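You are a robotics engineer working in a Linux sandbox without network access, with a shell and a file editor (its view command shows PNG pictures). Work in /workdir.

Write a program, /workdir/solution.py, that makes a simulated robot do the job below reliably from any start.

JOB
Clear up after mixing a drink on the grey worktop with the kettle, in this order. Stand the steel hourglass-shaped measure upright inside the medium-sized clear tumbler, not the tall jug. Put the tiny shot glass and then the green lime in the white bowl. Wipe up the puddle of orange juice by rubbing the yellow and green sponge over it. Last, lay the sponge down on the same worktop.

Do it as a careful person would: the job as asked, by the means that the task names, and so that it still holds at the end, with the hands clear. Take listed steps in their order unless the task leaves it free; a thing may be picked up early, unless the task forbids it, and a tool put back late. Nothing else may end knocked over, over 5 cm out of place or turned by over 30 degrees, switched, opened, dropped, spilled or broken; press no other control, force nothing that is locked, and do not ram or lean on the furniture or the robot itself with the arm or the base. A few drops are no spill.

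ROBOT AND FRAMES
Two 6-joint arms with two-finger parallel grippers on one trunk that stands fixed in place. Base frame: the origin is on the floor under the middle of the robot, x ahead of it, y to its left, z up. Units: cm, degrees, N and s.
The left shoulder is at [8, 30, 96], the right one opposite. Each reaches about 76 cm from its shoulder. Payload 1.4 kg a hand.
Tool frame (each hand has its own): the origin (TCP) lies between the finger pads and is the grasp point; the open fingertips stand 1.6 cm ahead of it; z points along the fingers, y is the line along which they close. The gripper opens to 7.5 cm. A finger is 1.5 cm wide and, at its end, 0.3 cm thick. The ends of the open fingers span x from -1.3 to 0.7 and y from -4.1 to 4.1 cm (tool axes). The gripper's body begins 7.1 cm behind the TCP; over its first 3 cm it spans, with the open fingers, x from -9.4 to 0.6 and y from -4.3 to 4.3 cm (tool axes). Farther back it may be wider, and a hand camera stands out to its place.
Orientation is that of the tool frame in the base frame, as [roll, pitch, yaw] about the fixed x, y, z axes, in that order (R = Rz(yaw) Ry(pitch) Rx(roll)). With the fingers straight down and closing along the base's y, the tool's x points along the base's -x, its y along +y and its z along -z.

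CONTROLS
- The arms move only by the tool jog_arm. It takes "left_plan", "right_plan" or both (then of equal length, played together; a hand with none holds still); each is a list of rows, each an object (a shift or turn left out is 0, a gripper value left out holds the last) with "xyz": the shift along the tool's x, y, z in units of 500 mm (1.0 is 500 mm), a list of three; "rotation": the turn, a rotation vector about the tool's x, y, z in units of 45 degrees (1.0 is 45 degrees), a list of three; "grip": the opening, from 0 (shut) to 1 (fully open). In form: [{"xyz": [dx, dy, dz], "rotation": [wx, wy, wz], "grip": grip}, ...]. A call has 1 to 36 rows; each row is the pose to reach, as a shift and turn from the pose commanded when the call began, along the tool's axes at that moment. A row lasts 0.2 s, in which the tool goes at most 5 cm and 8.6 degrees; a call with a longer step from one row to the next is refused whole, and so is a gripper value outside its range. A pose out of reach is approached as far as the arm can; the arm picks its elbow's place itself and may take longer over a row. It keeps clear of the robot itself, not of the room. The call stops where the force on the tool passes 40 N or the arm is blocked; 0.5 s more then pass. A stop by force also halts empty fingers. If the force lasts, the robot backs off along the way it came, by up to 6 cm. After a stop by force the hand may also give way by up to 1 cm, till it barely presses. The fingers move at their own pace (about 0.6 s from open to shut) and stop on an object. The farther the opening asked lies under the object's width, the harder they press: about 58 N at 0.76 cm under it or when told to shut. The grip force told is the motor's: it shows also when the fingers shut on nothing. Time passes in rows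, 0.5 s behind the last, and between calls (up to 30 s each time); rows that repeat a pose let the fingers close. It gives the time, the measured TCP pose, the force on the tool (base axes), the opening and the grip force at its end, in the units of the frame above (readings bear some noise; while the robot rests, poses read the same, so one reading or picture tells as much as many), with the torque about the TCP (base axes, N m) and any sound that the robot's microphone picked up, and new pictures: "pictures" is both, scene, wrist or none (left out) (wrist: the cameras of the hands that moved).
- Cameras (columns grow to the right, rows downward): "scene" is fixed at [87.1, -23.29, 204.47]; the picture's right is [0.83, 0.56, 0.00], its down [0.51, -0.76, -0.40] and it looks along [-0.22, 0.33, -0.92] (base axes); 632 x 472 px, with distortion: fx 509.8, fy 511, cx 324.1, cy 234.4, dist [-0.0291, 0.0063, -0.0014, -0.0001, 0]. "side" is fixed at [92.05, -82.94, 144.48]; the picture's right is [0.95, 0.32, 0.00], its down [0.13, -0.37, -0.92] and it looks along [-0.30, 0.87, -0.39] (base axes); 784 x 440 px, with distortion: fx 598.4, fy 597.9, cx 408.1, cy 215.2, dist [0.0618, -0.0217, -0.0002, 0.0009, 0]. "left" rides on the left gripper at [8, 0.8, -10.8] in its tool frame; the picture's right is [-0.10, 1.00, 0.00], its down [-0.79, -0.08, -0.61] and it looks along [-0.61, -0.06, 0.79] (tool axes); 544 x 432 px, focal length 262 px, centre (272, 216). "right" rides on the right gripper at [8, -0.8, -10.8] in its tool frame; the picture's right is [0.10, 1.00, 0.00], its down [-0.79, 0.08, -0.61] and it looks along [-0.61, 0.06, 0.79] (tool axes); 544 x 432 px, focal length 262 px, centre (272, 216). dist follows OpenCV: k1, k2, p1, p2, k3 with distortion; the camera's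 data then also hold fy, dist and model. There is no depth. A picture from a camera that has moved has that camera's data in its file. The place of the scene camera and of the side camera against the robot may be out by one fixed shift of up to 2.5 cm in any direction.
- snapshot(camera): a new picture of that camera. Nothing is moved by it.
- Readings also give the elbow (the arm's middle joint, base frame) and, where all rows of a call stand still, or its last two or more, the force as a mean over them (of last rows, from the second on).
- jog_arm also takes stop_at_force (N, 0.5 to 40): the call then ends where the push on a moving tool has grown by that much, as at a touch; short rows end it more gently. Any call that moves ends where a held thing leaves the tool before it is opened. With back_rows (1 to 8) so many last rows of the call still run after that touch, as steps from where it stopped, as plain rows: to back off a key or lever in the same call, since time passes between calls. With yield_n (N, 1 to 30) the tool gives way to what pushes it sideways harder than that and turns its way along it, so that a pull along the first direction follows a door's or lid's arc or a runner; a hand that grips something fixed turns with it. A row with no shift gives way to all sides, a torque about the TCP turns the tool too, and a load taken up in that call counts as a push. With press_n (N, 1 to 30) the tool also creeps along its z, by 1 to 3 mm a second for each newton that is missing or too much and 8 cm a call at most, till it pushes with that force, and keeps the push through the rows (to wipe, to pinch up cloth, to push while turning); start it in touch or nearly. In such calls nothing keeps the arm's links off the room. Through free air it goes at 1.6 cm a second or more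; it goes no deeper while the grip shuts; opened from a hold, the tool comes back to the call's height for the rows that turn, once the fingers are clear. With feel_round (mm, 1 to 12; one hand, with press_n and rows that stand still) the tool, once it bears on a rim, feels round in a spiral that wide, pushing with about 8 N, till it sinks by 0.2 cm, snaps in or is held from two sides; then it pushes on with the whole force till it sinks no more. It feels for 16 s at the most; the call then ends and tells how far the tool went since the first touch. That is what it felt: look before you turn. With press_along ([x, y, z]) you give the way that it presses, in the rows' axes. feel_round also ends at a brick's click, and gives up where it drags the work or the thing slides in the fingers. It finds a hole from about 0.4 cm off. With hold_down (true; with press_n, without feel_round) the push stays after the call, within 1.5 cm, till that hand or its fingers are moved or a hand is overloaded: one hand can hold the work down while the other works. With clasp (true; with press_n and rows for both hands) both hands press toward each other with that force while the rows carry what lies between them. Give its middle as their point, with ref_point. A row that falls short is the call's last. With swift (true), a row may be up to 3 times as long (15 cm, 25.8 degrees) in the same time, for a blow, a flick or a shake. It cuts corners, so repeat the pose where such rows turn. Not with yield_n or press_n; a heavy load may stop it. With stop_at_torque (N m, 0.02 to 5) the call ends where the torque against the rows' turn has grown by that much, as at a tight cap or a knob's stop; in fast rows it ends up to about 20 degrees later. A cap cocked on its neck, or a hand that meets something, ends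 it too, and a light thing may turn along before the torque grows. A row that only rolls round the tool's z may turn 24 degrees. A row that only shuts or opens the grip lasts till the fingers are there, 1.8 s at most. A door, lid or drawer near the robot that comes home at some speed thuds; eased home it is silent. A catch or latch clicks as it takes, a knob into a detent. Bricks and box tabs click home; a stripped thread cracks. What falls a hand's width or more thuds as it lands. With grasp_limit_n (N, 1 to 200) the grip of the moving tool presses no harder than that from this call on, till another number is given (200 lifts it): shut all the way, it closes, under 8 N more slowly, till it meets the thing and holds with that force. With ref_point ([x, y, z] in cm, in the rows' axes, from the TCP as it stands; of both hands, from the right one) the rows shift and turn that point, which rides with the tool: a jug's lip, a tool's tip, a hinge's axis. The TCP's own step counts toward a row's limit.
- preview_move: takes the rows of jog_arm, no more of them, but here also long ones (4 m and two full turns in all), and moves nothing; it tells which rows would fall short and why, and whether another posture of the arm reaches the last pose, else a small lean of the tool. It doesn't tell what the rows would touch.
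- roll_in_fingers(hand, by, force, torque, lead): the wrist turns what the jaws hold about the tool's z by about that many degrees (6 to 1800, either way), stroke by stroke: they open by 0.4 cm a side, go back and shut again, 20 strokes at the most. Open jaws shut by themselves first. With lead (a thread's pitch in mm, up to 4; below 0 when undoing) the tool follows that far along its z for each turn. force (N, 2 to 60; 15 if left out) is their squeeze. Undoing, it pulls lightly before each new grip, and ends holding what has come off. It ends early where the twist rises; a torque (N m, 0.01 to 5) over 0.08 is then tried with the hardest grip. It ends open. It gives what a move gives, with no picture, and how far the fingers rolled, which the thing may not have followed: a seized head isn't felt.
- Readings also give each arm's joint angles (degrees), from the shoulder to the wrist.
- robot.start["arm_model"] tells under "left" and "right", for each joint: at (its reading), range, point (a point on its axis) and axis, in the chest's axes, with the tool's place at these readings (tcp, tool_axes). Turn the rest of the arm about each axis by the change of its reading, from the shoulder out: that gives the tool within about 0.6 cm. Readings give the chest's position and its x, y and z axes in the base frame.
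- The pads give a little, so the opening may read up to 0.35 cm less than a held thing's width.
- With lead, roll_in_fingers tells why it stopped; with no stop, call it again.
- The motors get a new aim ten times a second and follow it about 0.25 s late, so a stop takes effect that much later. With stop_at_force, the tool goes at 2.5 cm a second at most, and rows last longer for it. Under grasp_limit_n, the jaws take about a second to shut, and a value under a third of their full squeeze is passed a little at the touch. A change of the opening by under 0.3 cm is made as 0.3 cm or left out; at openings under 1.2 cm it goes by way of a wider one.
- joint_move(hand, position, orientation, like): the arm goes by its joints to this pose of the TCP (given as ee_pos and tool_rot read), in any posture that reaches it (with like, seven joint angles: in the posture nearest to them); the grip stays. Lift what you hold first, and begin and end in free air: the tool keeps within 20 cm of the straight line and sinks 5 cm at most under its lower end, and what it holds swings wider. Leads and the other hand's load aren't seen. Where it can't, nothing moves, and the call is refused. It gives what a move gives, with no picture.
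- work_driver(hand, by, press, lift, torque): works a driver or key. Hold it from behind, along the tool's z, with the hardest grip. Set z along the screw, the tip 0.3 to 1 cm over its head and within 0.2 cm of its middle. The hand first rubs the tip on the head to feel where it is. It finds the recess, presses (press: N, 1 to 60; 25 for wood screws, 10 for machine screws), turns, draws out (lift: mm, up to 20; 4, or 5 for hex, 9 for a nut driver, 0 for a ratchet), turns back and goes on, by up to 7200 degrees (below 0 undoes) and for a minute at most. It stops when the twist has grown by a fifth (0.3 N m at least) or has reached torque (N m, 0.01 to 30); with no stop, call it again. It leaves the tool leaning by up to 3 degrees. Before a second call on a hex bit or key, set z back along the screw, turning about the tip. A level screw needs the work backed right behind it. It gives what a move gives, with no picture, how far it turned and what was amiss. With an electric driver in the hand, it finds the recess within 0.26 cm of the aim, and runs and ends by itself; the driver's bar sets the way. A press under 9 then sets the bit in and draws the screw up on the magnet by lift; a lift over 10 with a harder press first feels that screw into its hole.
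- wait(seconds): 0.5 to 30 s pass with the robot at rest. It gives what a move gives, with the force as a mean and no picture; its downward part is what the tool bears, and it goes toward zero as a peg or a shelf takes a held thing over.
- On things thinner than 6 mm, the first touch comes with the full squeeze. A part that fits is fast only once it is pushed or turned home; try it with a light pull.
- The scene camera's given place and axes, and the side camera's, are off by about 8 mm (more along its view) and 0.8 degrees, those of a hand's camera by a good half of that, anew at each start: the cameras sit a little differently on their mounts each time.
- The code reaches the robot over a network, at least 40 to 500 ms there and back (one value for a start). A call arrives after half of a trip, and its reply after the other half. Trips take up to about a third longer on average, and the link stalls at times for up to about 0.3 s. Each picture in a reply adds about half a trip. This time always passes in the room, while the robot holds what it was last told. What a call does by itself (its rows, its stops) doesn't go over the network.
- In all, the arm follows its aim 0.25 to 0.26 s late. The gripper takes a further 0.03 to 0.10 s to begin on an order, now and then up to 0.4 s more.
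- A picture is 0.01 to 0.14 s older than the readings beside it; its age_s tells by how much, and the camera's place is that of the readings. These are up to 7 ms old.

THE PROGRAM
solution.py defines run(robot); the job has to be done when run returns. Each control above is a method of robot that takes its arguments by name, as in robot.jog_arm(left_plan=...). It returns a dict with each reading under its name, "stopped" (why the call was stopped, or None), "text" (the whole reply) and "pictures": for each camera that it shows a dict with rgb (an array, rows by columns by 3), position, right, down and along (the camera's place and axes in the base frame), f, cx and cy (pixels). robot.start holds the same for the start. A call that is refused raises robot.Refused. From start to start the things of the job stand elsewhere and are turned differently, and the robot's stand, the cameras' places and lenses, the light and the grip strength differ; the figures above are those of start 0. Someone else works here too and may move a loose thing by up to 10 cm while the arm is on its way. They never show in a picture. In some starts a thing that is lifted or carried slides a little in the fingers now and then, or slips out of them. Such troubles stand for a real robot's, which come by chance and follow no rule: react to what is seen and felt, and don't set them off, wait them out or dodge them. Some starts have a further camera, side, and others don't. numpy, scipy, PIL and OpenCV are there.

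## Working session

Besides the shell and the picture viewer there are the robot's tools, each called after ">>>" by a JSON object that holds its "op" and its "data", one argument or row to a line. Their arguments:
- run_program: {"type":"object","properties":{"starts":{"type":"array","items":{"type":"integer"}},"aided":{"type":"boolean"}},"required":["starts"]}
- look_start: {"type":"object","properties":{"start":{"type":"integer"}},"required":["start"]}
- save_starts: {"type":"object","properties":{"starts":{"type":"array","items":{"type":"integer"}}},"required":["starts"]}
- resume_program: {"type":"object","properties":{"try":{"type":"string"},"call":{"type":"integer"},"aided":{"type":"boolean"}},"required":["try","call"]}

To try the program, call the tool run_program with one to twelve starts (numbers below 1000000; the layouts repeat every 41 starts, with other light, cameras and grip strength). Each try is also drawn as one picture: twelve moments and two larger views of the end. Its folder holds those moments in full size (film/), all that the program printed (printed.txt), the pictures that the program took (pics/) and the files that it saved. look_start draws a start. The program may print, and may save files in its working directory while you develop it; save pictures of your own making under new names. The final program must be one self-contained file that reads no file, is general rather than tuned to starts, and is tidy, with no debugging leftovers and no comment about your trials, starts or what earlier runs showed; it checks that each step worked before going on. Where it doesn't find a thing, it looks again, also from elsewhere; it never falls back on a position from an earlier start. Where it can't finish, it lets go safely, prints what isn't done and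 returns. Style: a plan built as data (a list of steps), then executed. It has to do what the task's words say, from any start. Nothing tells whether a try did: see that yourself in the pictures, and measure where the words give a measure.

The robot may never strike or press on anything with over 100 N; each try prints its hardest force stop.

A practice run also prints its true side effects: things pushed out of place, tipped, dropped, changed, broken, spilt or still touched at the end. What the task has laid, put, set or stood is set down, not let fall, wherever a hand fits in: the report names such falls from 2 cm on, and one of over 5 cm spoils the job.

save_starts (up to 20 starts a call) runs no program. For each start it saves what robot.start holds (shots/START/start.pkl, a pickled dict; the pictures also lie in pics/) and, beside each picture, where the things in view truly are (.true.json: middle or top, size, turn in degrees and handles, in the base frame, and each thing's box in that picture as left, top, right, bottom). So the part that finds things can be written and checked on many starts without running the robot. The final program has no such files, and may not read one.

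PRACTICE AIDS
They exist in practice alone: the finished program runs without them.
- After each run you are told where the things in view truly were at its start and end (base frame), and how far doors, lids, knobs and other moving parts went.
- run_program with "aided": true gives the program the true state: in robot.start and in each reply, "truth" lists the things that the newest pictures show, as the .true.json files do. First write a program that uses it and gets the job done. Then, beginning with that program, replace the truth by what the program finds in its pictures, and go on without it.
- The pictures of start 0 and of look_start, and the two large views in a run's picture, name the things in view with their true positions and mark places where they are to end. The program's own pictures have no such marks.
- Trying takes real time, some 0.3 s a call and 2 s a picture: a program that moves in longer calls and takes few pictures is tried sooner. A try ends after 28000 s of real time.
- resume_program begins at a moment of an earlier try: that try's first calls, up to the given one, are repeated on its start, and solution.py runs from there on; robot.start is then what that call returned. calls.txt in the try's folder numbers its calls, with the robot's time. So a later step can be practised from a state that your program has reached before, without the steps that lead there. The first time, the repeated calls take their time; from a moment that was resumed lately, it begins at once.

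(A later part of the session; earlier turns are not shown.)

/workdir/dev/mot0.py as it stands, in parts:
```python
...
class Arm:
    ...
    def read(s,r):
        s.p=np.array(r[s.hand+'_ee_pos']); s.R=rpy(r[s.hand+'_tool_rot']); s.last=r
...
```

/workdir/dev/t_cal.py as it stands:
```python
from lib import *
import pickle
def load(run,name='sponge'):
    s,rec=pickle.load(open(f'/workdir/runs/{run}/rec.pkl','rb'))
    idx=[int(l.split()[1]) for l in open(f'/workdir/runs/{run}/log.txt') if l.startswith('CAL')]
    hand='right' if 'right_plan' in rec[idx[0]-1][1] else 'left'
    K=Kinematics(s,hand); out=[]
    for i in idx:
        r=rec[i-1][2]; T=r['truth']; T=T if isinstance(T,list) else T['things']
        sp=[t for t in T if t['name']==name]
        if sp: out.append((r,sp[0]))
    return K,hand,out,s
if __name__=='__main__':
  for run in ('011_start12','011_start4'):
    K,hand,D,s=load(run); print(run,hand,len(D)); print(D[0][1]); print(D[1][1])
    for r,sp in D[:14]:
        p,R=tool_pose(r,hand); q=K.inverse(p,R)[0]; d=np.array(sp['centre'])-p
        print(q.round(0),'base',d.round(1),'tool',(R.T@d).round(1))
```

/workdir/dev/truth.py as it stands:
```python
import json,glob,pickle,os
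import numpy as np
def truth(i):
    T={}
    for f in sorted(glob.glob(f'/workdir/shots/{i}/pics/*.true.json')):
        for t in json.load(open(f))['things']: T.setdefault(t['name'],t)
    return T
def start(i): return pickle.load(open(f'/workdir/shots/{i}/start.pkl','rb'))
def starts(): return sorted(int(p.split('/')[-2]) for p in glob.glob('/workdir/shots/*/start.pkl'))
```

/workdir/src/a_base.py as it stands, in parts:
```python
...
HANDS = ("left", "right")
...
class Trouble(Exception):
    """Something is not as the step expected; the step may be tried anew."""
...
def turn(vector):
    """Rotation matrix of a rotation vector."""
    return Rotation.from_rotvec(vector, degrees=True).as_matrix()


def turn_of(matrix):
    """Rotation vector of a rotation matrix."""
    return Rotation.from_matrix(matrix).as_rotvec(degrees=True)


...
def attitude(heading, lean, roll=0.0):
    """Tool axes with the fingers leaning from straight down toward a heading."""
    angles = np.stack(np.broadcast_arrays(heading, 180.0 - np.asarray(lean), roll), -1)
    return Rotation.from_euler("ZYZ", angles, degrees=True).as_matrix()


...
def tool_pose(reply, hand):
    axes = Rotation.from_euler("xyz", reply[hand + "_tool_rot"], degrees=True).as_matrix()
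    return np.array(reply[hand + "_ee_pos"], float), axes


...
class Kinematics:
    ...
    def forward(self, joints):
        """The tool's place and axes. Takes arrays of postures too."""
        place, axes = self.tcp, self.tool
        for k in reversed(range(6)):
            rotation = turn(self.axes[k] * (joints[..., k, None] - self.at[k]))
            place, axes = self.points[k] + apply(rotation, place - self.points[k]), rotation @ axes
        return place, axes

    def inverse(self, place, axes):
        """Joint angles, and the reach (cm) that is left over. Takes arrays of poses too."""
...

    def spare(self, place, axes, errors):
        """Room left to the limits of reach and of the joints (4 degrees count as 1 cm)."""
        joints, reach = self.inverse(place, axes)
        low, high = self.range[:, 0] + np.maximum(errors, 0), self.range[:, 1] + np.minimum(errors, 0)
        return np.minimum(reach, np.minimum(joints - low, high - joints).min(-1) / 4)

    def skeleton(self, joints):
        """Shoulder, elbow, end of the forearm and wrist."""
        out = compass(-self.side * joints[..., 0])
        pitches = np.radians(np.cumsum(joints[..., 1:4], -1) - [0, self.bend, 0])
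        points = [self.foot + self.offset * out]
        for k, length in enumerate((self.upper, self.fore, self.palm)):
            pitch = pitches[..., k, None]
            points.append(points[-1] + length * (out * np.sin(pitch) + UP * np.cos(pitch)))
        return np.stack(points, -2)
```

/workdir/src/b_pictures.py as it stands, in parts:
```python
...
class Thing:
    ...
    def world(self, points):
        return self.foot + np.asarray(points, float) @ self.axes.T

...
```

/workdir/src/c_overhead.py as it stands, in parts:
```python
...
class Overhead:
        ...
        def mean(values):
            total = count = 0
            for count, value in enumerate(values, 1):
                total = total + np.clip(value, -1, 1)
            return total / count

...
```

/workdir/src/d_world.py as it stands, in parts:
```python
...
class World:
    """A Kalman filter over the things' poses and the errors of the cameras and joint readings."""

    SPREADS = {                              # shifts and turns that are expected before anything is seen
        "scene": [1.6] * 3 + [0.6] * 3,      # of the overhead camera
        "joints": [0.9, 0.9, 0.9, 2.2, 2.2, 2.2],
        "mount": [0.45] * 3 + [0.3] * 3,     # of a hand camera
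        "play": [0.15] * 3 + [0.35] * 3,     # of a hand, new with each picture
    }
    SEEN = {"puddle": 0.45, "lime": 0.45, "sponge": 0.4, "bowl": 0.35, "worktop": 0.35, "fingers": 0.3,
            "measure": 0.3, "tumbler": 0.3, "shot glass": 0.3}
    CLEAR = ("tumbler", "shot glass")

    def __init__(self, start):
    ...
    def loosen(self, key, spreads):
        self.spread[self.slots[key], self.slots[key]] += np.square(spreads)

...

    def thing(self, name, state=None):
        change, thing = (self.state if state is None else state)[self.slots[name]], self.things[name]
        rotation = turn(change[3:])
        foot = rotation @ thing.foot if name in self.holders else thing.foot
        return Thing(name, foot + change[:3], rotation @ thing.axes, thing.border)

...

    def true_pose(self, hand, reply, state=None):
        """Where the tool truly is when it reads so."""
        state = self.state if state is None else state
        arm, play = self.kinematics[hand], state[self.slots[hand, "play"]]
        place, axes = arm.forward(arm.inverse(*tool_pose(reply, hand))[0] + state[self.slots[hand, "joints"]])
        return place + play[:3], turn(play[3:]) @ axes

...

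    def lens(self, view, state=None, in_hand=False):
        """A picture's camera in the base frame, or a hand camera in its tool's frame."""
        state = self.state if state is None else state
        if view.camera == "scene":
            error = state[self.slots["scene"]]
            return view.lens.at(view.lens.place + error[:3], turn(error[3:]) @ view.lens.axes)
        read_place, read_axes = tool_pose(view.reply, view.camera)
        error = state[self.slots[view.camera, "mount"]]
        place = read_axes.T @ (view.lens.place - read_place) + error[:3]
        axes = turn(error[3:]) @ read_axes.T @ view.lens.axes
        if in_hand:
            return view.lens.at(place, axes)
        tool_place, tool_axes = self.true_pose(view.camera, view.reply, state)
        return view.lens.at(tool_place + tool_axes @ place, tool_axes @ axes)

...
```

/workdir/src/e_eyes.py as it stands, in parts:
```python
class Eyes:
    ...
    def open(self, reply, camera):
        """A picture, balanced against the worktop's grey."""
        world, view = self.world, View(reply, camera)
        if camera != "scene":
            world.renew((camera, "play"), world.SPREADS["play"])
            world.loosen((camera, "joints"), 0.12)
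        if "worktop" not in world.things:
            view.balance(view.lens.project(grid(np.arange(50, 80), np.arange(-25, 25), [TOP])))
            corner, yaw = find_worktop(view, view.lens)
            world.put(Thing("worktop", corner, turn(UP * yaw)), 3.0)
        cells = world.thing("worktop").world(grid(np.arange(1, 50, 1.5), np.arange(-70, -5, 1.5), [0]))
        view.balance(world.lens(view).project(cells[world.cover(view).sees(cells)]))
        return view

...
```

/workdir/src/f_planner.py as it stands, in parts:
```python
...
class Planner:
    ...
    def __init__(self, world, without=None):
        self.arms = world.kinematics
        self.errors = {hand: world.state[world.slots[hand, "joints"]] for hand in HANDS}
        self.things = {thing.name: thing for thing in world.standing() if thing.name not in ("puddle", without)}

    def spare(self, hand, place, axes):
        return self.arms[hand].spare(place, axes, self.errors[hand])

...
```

```bash
cd /workdir && cat dev/t_cal5.py dev/t_plan.py dev/lib.py dev/t_scene.py; ls runs runs/007_start2
```

```text
from t_cal import *
from scipy.optimize import least_squares
def jac(K,Q):
    p,R=K.forward(Q); J=[]
    for k in range(6):
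        e=np.zeros(6); e[k]=.01; p2,R2=K.forward(Q+e); J.append(np.c_[(p2-p)/100,np.radians(turn_of(R2@R.transpose(0,2,1)))]/np.radians(.01))
    return np.stack(J,-1)
for run,name in (('012_start3','lime'),):
  K,hand,D,s=load(run,name)
  D=[d for d in D if d[0][hand+'_joint angles'][3]>23]; Q=np.array([np.array(r[hand+'_joint angles'])[[0,1,3,4,5,6]] for r,_ in D]); C=np.array([sp['centre'] for _,sp in D]); J=jac(K,Q)
  def model(x,lam):
    if lam is None: p,r=K.forward(Q+x[3:9]); return p+r@x[:3]+x[9:12]
    e=np.tile(np.r_[x[9:12]/100,0,0,0],(len(Q),1))[...,None]
    dq=np.degrees(J.transpose(0,2,1)@np.linalg.solve(J@J.transpose(0,2,1)+lam**2*np.eye(6),e))[...,0]
    p,r=K.forward(Q+x[3:9]+dq); return p+r@x[:3]
  for lam in (None,0,.003,.01,.02,.03,.05):
    f=lambda x:model(x,lam)-C
    r=least_squares(lambda x:np.r_[f(x).ravel(),x[3:]*.01],np.r_[0,0,0,0,0,0,0,0,0,0,0,0.]); e=f(r.x); x=r.x
    print(lam,f'rms {e.std():.3f} max {abs(e).max():.2f}',x.round(1),'home err',(K.forward(K.at+x[3:9])[0]+x[9:12]-K.tcp).round(1))
    if lam in (None,0,.01) and name=='lime': k=np.argsort(Q[:,2])[:9]; print('   ',np.c_[Q[k,2],e[k][:,[0,2]]].round(1).tolist())
from lib import *
class FakeJob: pass
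def world_from_truth(i):
    r=start(i); T=truth(i); W=World(r); E=Eyes(W); v=E.open(r,'scene'); E.find(v,Job.ALL)
    m=np.array(T['mug']['centre'][:2])
    off=np.r_[np.array(T['cereal bowl']['centre'][:2])-W.thing('bowl').foot[:2],0]
    for n in list(W.things):
        t=W.thing(n); t.foot=t.foot+off
        if n in NAMES and NAMES[n] in T and n!='mug': t.foot=np.r_[T[NAMES[n]]['centre'][:2],TOP]
        if n=='mug': t.axes=turn(UP*-160)
        W.things[n]=t; W.state[W.slots[n]]=0
    J=Job.__new__(Job); J.world=W; J.sponge_home=W.thing('sponge').foot
    return J
def lean(a): return np.degrees(np.arccos(-a[2,2]))
def sim(J,name,goal,out):
    W=J.world; t0=time.time()
    def do(move,g):
        P=Planner(W); park=J.park_pose(move.hand)
        try:
            P.route(move.hand,park,P.stand_off(move.hand,move.place,move.axes),GRIPS[name].opening)
            P=Planner(W,name); d=P.set_down(move.hand,move.held,g)
            P.route(move.hand,P.stand_off(move.hand,move.place,move.axes),d.path[0],GRIPS[name].width,move.held)
            W.put(Thing(name,d.place+d.axes@move.held.foot,turn(UP*bearing(d.axes@move.held.axes[:,0]))),0.1)
            Planner(W).route(move.hand,P.stand_off(move.hand,d.place,d.axes),park,GRIPS[name].width+.8)
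        except Trouble as e: out.append('NOROUTE'); return
        out.append(f'{name[:3]} {move.hand[0]}{lean(move.axes):.0f}/{lean(d.path[0][1]):.0f} {move.cost:.1f}'+(f' z{W.thing(name).foot[2]-TOP:.1f}' if name=='lime' else ''))
    move=Planner(W,name).grasp(W.thing(name),goal(J))
    if move.cost>12:
        s=J.stopover(name,goal,move.cost)
        if s:
            out.append(f'R({move.cost:.0f})'); do(*s); move=Planner(W,name).grasp(W.thing(name),goal(J))
    if not move.hand: out.append(name[:3]+' FAIL')
    else: do(move,goal(J))
    out.append(f'[{time.time()-t0:.0f}s] |')
if __name__=='__main__':
  for i in [int(a) for a in sys.argv[1:]] or starts():
    J=world_from_truth(i); out=[]
    for name,goal in (("measure", in_tumbler), ("shot glass", at_side_of_bowl),("lime", low_in_bowl), ("sponge", on_puddle)): sim(J,name,goal,out)
    print(i,' '.join(out),flush=True)
import os; os.environ['OMP_NUM_THREADS']='1'; os.environ['OPENBLAS_NUM_THREADS']='1'; os.environ.setdefault('MALLOC_TRIM_THRESHOLD_','2000000000')
import glob, sys, time
sys.path.insert(0,'/workdir/dev')
from truth import *
from mont import mont
for _f in sorted(glob.glob('/workdir/src/[a-y]_*.py')): exec(compile(open(_f).read(),_f,'exec'))
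cv2.setNumThreads(1)
np.set_printoptions(precision=2,suppress=True,linewidth=200)
NAMES={'measure':'spirit measure','tumbler':'whisky tumbler','shot glass':'shot glass','bowl':'cereal bowl','lime':'lime','sponge':'sponge','mug':'mug'}
from lib import *
E=[]
for i in starts():
    r=start(i); T=truth(i); v=View(r,'scene'); t0=time.time()
    W=World(r); S=survey(W,v)
    m=np.array(T['mug']['centre'][:2])
    tr={n:np.array(T[k]['centre'][:2]) for n,k in NAMES.items() if k in T}; tr['mug']=m+[1.79,.65]; tr['kettle']=m+[23,-2.2]; tr['worktop']=m+[-12,12.55]
    F={n:W.thing(n).foot[:2] for n in W.things}
    ns=[n for n in ('bowl','lime','shot glass','tumbler','sponge') if n in tr and n in F]
    A=np.array([complex(*F[n]) for n in ns]); B=np.array([complex(*tr[n]) for n in ns]); k=np.linalg.lstsq(np.c_[A,A*0+1],B,rcond=None)[0]
    e={n:abs(k[0]*complex(*F[n])+k[1]-complex(*tr[n])) for n in F if n in tr}
    sc=lambda s: '/'.join('--' if x is None else f'{x*100:.0f}' for x in np.atleast_1d(np.array(s,object)))
    print(f'{i:2d} {abs(k[0]):.3f}',' '.join(f"{n[:3]} {e.get(n,-1):.1f} {sc(S.get(n))}" for n in ('worktop','kettle','mug','bowl','tumbler','shot glass','measure','lime','sponge')),round(W.thing('mug').yaw),round(W.thing('kettle').yaw),f'{time.time()-t0:.1f}s')
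runs:
003_start2
004_start25
004_start3
004_start7
005_start12
006_start12
007_start1
007_start12
007_start2
007_start3
008_start12
009_start12
010_start12
011_start12
011_start3
011_start4
012_start3

runs/007_start2:
calls.txt
film
film.png
log.txt
ov
pics
printed.txt
rec.pkl
solution.py
```

```bash
cd /workdir && sed -n 1,75p runs/007_start2/log.txt | cut -c1-190
```

```text
  1 t4 l to [27.6 30.0 111.5] L48 err [-0.8 0.0 0.8] mm [-0.1 -0.0 0.0] F [-0.2 -0.7 2.1] gap 7.5 
  2 t7 r to [27.6 -30.0 111.5] L48 err [-1.9 -0.3 1.0] mm [0.1 -0.0 -0.1] F [1.0 -1.4 2.0] gap 7.5 
  #1 scene FIND ['measure', 'tumbler', 'shot glass', 'bowl', 'lime', 'sponge', 'puddle', 'kettle', 'mug'] -> pud[45.2 -5.4 91.0] lim[51.3 5.9 91.0] spo[39.9 -27.2 91.0] bow[58.3 -14.9 91.0] 
  4 t14 l to [32.8 12.5 111.0] L33 err [-0.6 -0.3 -1.8] mm [0.2 0.2 -0.5] F [-1.1 1.1 -2.2] gap 7.5 
  #2 left pud74 lim73 spo58 bow73 wor77 mea80 tum68 sho52  J[0.2 -0.3 0.3 -1.9 -0.8 -0.7] P[-0.0 0.0 -0.1 -0.1 -0.1 -0.0]
  6 t18 l to [35.6 0.3 111.0] L38 err [0.6 0.0 0.9] mm [-0.4 -0.1 0.1] F [0.5 0.7 0.1] gap 7.5 
  #3 left pud68 lim73 spo65 bow78 wor79 mea75 tum73 sho75  J[0.2 0.1 0.1 -2.1 -1.1 -0.8] P[-0.0 0.0 -0.1 -0.1 0.1 -0.1]
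  8 t24 l to [27.6 30.0 111.5] L48 err [-0.6 0.8 1.9] mm [0.1 -0.3 0.4] F [0.6 -1.8 2.7] gap 7.5 
  9 t27 r to [32.6 -12.3 111.0] L34 err [1.9 0.4 -2.5] mm [-0.2 -0.2 -0.7] F [-2.2 -1.7 -4.1] gap 7.5 
  #4 right pud70 lim73 bow67 wor71 mea61 tum85 sho68  J[0.2 1.0 -0.1 1.0 1.8 -2.1] P[0.0 0.0 0.0 -0.2 0.1 0.0]
 11 t32 r to [35.4 0.0 111.0] L38 err [-2.0 1.4 0.2] mm [-0.0 0.1 0.7] F [-0.4 -1.7 -1.3] gap 7.5 
  #5 right pud65 lim74 bow77 wor78 mea75 tum80 sho73  J[-0.3 1.0 -0.2 1.5 1.5 -2.7] P[0.1 0.0 0.0 -0.2 0.1 -0.0]
 13 t38 r to [27.6 -30.0 111.5] L48 err [-2.5 0.7 0.6] mm [0.0 0.2 0.2] F [0.2 1.3 2.5] gap 7.5 
== take measure 
 14 t41 l to [42.3 14.7 105.1] L39 err [0.3 -0.2 -2.1] mm [0.2 0.8 -0.1] F [-2.5 1.5 -2.9] gap 6.4 
  #6 left pud71 lim71 bow71 wor76 tum75 sho72 mea78  J[1.1 -0.0 0.2 -2.2 -1.1 -0.6] P[-0.0 0.0 -0.0 -0.1 -0.1 -0.1]
  #7 scene pud74 lim75 spo74 bow46 wor77 tum67 sho71 mea92 
 16 t45 l to [43.4 14.3 101.9] L40 err [-0.2 -0.7 -0.6] mm [-0.1 -0.3 0.1] F [-0.4 0.5 1.7] gap 6.4 
  #8 left pud71 lim69 bow58 wor73 tum75 sho57 mea78  J[1.1 -0.0 0.2 -2.3 -1.2 -0.8] P[-0.0 -0.0 0.0 0.0 -0.0 -0.1]
  #9 scene pud74 lim75 spo73 bow46 wor77 tum66 sho71 mea39 
 18 t49 l to [44.3 13.8 98.8] L40 err [-0.7 -0.0 0.1] mm [0.1 0.1 -0.0] F [-0.3 0.6 2.4] gap 6.4 
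 19 grip 35 {'grip': 0.0} gaps 4.03 7.5 31.2 0.1 
 20 t54 l to [42.5 14.6 104.7] L39 err [0.1 0.1 -3.5] mm [0.3 0.6 0.1] F [0.6 -0.3 -2.9] gap 3.99 
  #10 left mea53 pud71 lim64 bow73 tum81  J[1.1 0.0 0.1 -2.3 -1.3 -1.0] P[-0.0 0.0 0.0 -0.0 0.1 -0.1] held [3.7 -0.0 6.5][-31.4 0.1 -47.9]
  #11 scene pud74 lim75 spo74 bow45 wor77 tum67 sho71 
== set_down  
 22 t59 l to [53.0 14.2 109.2] L43 err [-0.8 1.4 0.8] mm [0.0 0.1 0.2] F [-5.9 1.8 -3.0] gap 3.99 
  #12 left mea66 lim71 bow84 wor65 sho60 tum83  J[1.2 -0.0 0.1 -2.1 -1.3 -0.9] P[-0.1 -0.0 0.0 -0.0 0.3 -0.0] held [4.2 -0.3 6.0][-32.2 0.1 -47.4]
  #13 scene pud74 lim75 spo74 bow45 wor77 sho71 tum74 
 24 t62 l to [53.6 14.2 109.2] L44 err [0.1 0.4 0.5] mm [-0.0 -0.2 -0.1] F [-0.1 -0.3 2.0] gap 3.99 
 25 t64 l to [53.6 14.2 109.2] L44 err [0.2 0.0 -0.3] mm [0.0 -0.1 -0.1] F [-0.8 0.3 0.1] gap 3.99 
  #14 left mea64 lim71 bow84 wor68 sho55 tum83  J[1.1 -0.1 0.1 -1.9 -1.4 -0.9] P[-0.0 0.0 0.1 -0.0 0.3 -0.0] held [4.2 -0.3 6.0][-32.4 0.1 -47.3]
  #15 scene pud74 lim75 spo74 bow46 wor76 sho72 tum75 
 27 t69 l to [54.6 13.8 102.9] L37 err [-0.7 0.4 2.1] mm [0.1 -0.2 -0.1] F [-6.6 1.8 -2.5] gap 3.99 
 28 t70 l to [54.6 13.8 102.9] L37 err [-0.4 0.2 2.3] mm [0.0 -0.3 -0.1] F [-0.2 0.8 0.7] gap 3.99 
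 29 t72 l to [54.6 13.8 102.9] L36 err [0.3 -0.6 -2.0] mm [0.2 0.1 -0.1] F [-9.6 2.8 -5.3] gap 3.99 
 30 t73 l to [54.6 13.8 102.9] L36 err [0.5 0.3 -1.6] mm [0.1 0.2 -0.1] F [-5.6 1.6 -4.1] gap 3.99 
  #16 left mea66 lim66 bow85 sho31 tum79  J[1.2 -0.1 0.1 -1.9 -1.3 -0.8] P[0.0 -0.0 0.0 0.2 0.1 0.1] held [4.2 -0.2 6.0][-32.4 0.1 -47.2]
  #17 scene pud74 lim75 spo74 bow45 wor77 sho71 
 32 t77 l to [55.0 13.8 101.4] L35 err [-0.1 -0.8 -0.1] mm [-0.3 0.1 -0.1] F [-5.0 0.0 -2.3] gap 3.99 
 33 t78 l to [55.0 13.8 99.8] L35 err [3.0 -1.3 1.0] mm [-0.4 -0.4 -0.0] F [5.7 -2.6 3.4] gap 3.99 
 34 grip  {'grip': 0.6666666666666666} gaps 4.98 7.5 0.1 0.1 
 35 t83 l to [53.7 14.4 106.4] L36 err [1.6 -0.6 2.3] mm [-0.5 -0.6 0.2] F [-5.4 1.1 -3.6] gap 4.98 
  #18 left pud67 lim68 bow85 wor61 mea72 tum91 sho62  J[1.2 -0.1 0.1 -1.8 -1.3 -0.9] P[0.0 -0.0 0.1 0.0 0.2 -0.1]
  #19 scene pud74 lim75 spo73 bow47 wor76 sho71 
== survey
 37 t89 l to [27.6 30.0 111.5] L48 err [1.3 1.9 2.3] mm [-0.0 -0.4 0.5] F [0.6 -1.2 2.6] gap 4.98 
  #20 scene pud74 wor76 lim75 spo74 bow47 mea53 tum80 sho71 
  #21 scene FIND ['bowl'] -> bow[58.4 -16.2 91.0] 
== take shot glass 
 39 t96 r to [61.3 4.3 101.9] L60 err [1.5 -0.9 1.9] mm [0.2 -0.5 -0.2] F [-1.7 -1.2 0.3] gap 6.8 
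  #22 right wor64 mea31 tum11 sho87  J[-0.6 0.6 -0.1 1.5 1.5 -2.6] P[0.2 0.0 0.1 -0.1 0.1 0.1]
  #23 scene lim74 spo73 bow46 wor77 mea52 tum79 sho73 
!! TROUBLE the shot glass has been moved
== recover
 41 t101 r to [59.5 2.6 107.9] L60 err [3.1 -0.1 -9.6] mm [-0.3 0.6 -0.0] F [0.5 0.5 -1.5] gap 6.8 
== survey
 42 t106 r to [27.6 -30.0 111.5] L48 err [-2.7 -1.3 2.6] mm [-0.1 -0.5 -0.2] F [-0.9 1.7 2.0] gap 6.8 
  #24 scene pud74 wor77 lim75 spo73 bow49 mea54 tum80 sho14 
  #25 scene FIND ['shot glass', 'bowl'] -> bow[58.3 -16.3 91.0] sho[63.3 5.8 91.0] 
== take shot glass 
 44 t113 r to [61.2 4.3 101.9] L60 err [-1.8 2.0 1.7] mm [0.1 -0.1 0.4] F [-6.6 -3.5 -2.2] gap 6.8 
  #26 right wor57 mea42 tum4 sho84  J[-0.7 0.5 -0.0 1.6 1.5 -2.7] P[0.0 -0.1 0.1 -0.3 0.2 -0.1]
  #27 scene lim72 spo73 bow47 wor77 mea53 tum80 sho23 
 46 t116 r to [62.4 5.2 99.2] L60 err [-0.7 -0.2 -0.4] mm [-0.0 0.1 -0.2] F [-6.2 -4.7 -1.6] gap 6.8 
  #28 right wor62 mea34 tum22 sho76  J[-0.8 0.6 -0.0 1.2 1.5 -2.5] P[-0.0 -0.1 -0.1 0.7 -0.4 -0.1]
  #29 scene lim73 spo73 bow48 wor77 mea54 tum79 sho15 
 48 t120 r to [63.4 6.1 96.4] L60 err [1.7 0.2 -1.3] mm [-0.1 0.0 -0.1] F [-2.4 -0.7 0.3] gap 6.8 
 49 t121 r to [63.4 6.1 96.4] L59 err [0.5 -0.1 -6.3] mm [-0.4 0.4 -0.1] F [4.0 2.5 1.8] gap 6.8 
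 50 t122 r to [63.4 6.1 96.4] L59 err [0.5 0.1 -6.5] mm [-0.3 0.5 0.0] F [3.6 3.0 0.4] gap 6.8 
 51 t124 r to [63.4 6.1 96.4] L59 err [-1.0 -0.1 -6.7] mm [-0.4 0.4 -0.0] F [6.9 3.9 1.6] gap 6.8 
 52 grip 35 {'grip': 0.0} gaps 4.98 4.58 0.1 32.3 
 53 t128 r to [61.2 4.6 101.3] L59 err [-4.2 -1.7 -5.3] mm [-0.4 1.0 0.2] F [8.7 5.4 0.8] gap 4.58 
  #30 right sho81 wor54 mea38 tum31  J[-0.7 0.6 0.0 1.5 1.6 -2.6] P[-0.0 0.0 0.0 -0.5 0.3 0.1] held [3.2 0.2 2.7][-41.7 -0.1 -39.3]
  #31 scene lim74 spo73 bow50 wor77 mea53 tum79 
```

```bash
cd /workdir && python3 - <<'EOF'
import re
def sub(f, a, b, n=1):
    s = open(f).read(); assert s.count(a) >= 1, (f, a[:60]); open(f, 'w').write(s.replace(a, b) if n == 0 else s.replace(a, b, n))

# ---- kinematics
s = open('src/a_base.py').read()
a = s.index('    def spare(self, place, axes, errors):'); b = s.index('    def skeleton')
s = s[:a] + '''    def spare(self, place, axes, errors, shift):
        """Room left to the limits of reach and of the joints (4 degrees count as 1 cm), truly and as read."""
        rooms = []
        for target, offsets in ((place, 0), (place - shift, errors)):
            joints, reach = self.inverse(target, axes)
            rooms += [reach, np.minimum(joints - offsets - self.range[:, 0], self.range[:, 1] + offsets - joints).min(-1) / 4]
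        return np.min(rooms, axis=0)

    @lru_cache(16)
    def nudges(self, joints):
        """Turns of the joints that shift the tool by 1 cm along each base axis and keep its attitude."""
        place, axes = self.forward(joints + 0.01 * np.eye(7, 6, -1))
        rates = np.hstack([np.degrees(place[1:] - place[0]) / 100, turn_of(axes[1:] @ axes[0].T)]) / 0.01
        return np.degrees(rates @ np.linalg.inv(rates.T @ rates + 0.012 ** 2 * np.eye(6)))[:, :3] / 100

''' + s[b:]
open('src/a_base.py', 'w').write(s)

f = 'src/d_world.py'
sub(f, '''"joints": [0.9, 0.9, 0.9, 2.2, 2.2, 2.2],''', '''"joints": [0.45, 0.45, 0.45, 3.8, 2.6, 2.6, 0.5, 0.5, 0.5],     # of the six joints, then of the tool''')
s = open(f).read()
a = s.index('    def true_pose'); b = s.index('    def lens(')
s = s[:a] + '''    def errors(self, hand, state=None):
        """The errors of an arm's joint readings, and the shift that keeps its tool near where it is read."""
        arm, errors = self.kinematics[hand], (self.state if state is None else state)[self.slots[hand, "joints"]]
        return errors[:6], errors[6:] + arm.tcp - arm.forward(arm.at + errors[:6])[0]

    def pose_at(self, hand, joints, state=None):
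        """Where the tool truly is when the joints read so."""
        arm, play = self.kinematics[hand], (self.state if state is None else state)[self.slots[hand, "play"]]
        errors, shift = self.errors(hand, state)
        place, axes = arm.forward(joints + errors + arm.nudges(tuple(joints)) @ shift)
        return place + play[:3], turn(play[3:]) @ axes

    def true_pose(self, hand, reply, state=None):
        return self.pose_at(hand, self.kinematics[hand].inverse(*tool_pose(reply, hand))[0], state)

    def read_joints(self, hand, place, axes):
        """How the joints read when the tool truly is there."""
        arm, (errors, shift) = self.kinematics[hand], self.errors(hand)
        target, axes = place - shift, turn(-self.state[self.slots[hand, "play"]][3:]) @ axes
        joints = arm.inverse(target, axes)[0] - errors
        for _ in range(4):
            target = target + 0.8 * np.clip(place - self.pose_at(hand, joints)[0], -0.7, 0.7)
            closer, reach = arm.inverse(target, axes)
            if reach < 0.3:
                break
            joints = closer - errors
        return joints

''' + s[b:]
s = s.replace('''    def thing(self, name, state=None):
''', '''    def thing(self, name, state=None):
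        if name not in self.things:
            raise Trouble(f"the {name} is not to be seen")
''')
open(f, 'w').write(s)

f = 'src/f_planner.py'
sub(f, '''{hand: world.state[world.slots[hand, "joints"]] for hand in HANDS}''', '''{hand: world.errors(hand) for hand in HANDS}''')
sub(f, '''self.arms[hand].spare(place, axes, self.errors[hand])''', '''self.arms[hand].spare(place, axes, *self.errors[hand])''')
sub('src/e_eyes.py', '''world.loosen((camera, "joints"), 0.12)''', '''world.loosen((camera, "joints"), 0.05)''')
EOF
cat > dev/t_err.py <<'EOF'
from lib import *
W=World(start(0)); rng=np.random.default_rng(0)
for trial in range(6):
    W.state[W.slots['left','joints']]=rng.normal(size=9)*W.SPREADS['joints']*(1+(trial>2))
    K=W.kinematics['left']; Q=rng.uniform([-40,0,24,-40,50,-60],[40,80,110,85,130,60],(400,6)); P,R=K.forward(Q)
    sp=K.spare(P,R,*W.errors('left')); E=[]
    for p,r,s in zip(P,R,sp):
        if s>0.7:
            p2,r2=W.pose_at('left',W.read_joints('left',p,r)); E.append((np.linalg.norm(p2-p),np.linalg.norm(turn_of(r2@r.T))))
    E=np.array(E); print(W.errors('left'),len(E),E.mean(0),E.max(0))
t=time.time(); [W.true_pose('left',start0) for start0 in [start(0)]*100]; print((time.time()-t)*10,'ms')
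EOF
python3 dev/t_err.py
```

```text
(array([ 0.06, -0.06,  0.29,  0.4 , -1.39,  0.94]), array([ 0.97,  0.98, -0.33])) 363 [0.   0.03] [0.   0.13]
(array([-0.41,  0.42,  0.32,  2.39,  0.57, -5.33]), array([ 0.61, -0.67, -1.21])) 339 [0.   0.04] [0.01 0.13]
(array([-0.33,  0.89, -0.84,  0.77, -3.82, -2.81]), array([0.62, 0.64, 0.17])) 359 [0.   0.04] [0.   0.15]
(array([ -1.76,  -2.01,   0.31, -24.2 ,   1.05,   1.67]), array([-10.42,  -1.43,  -0.79])) 69 [8.84 1.84] [28.57  4.11]
(array([ 0.54,  0.82, -0.16,  7.26, -6.18,  8.77]), array([ 2.12,  2.4 , -1.12])) 349 [0.   0.54] [0.01 2.08]
(array([-0.56, -1.44,  0.3 ,  4.16,  0.38, -2.04]), array([ 1.44,  0.06, -2.19])) 333 [0.   0.04] [0.11 0.12]
0.8646607398986816 ms
```

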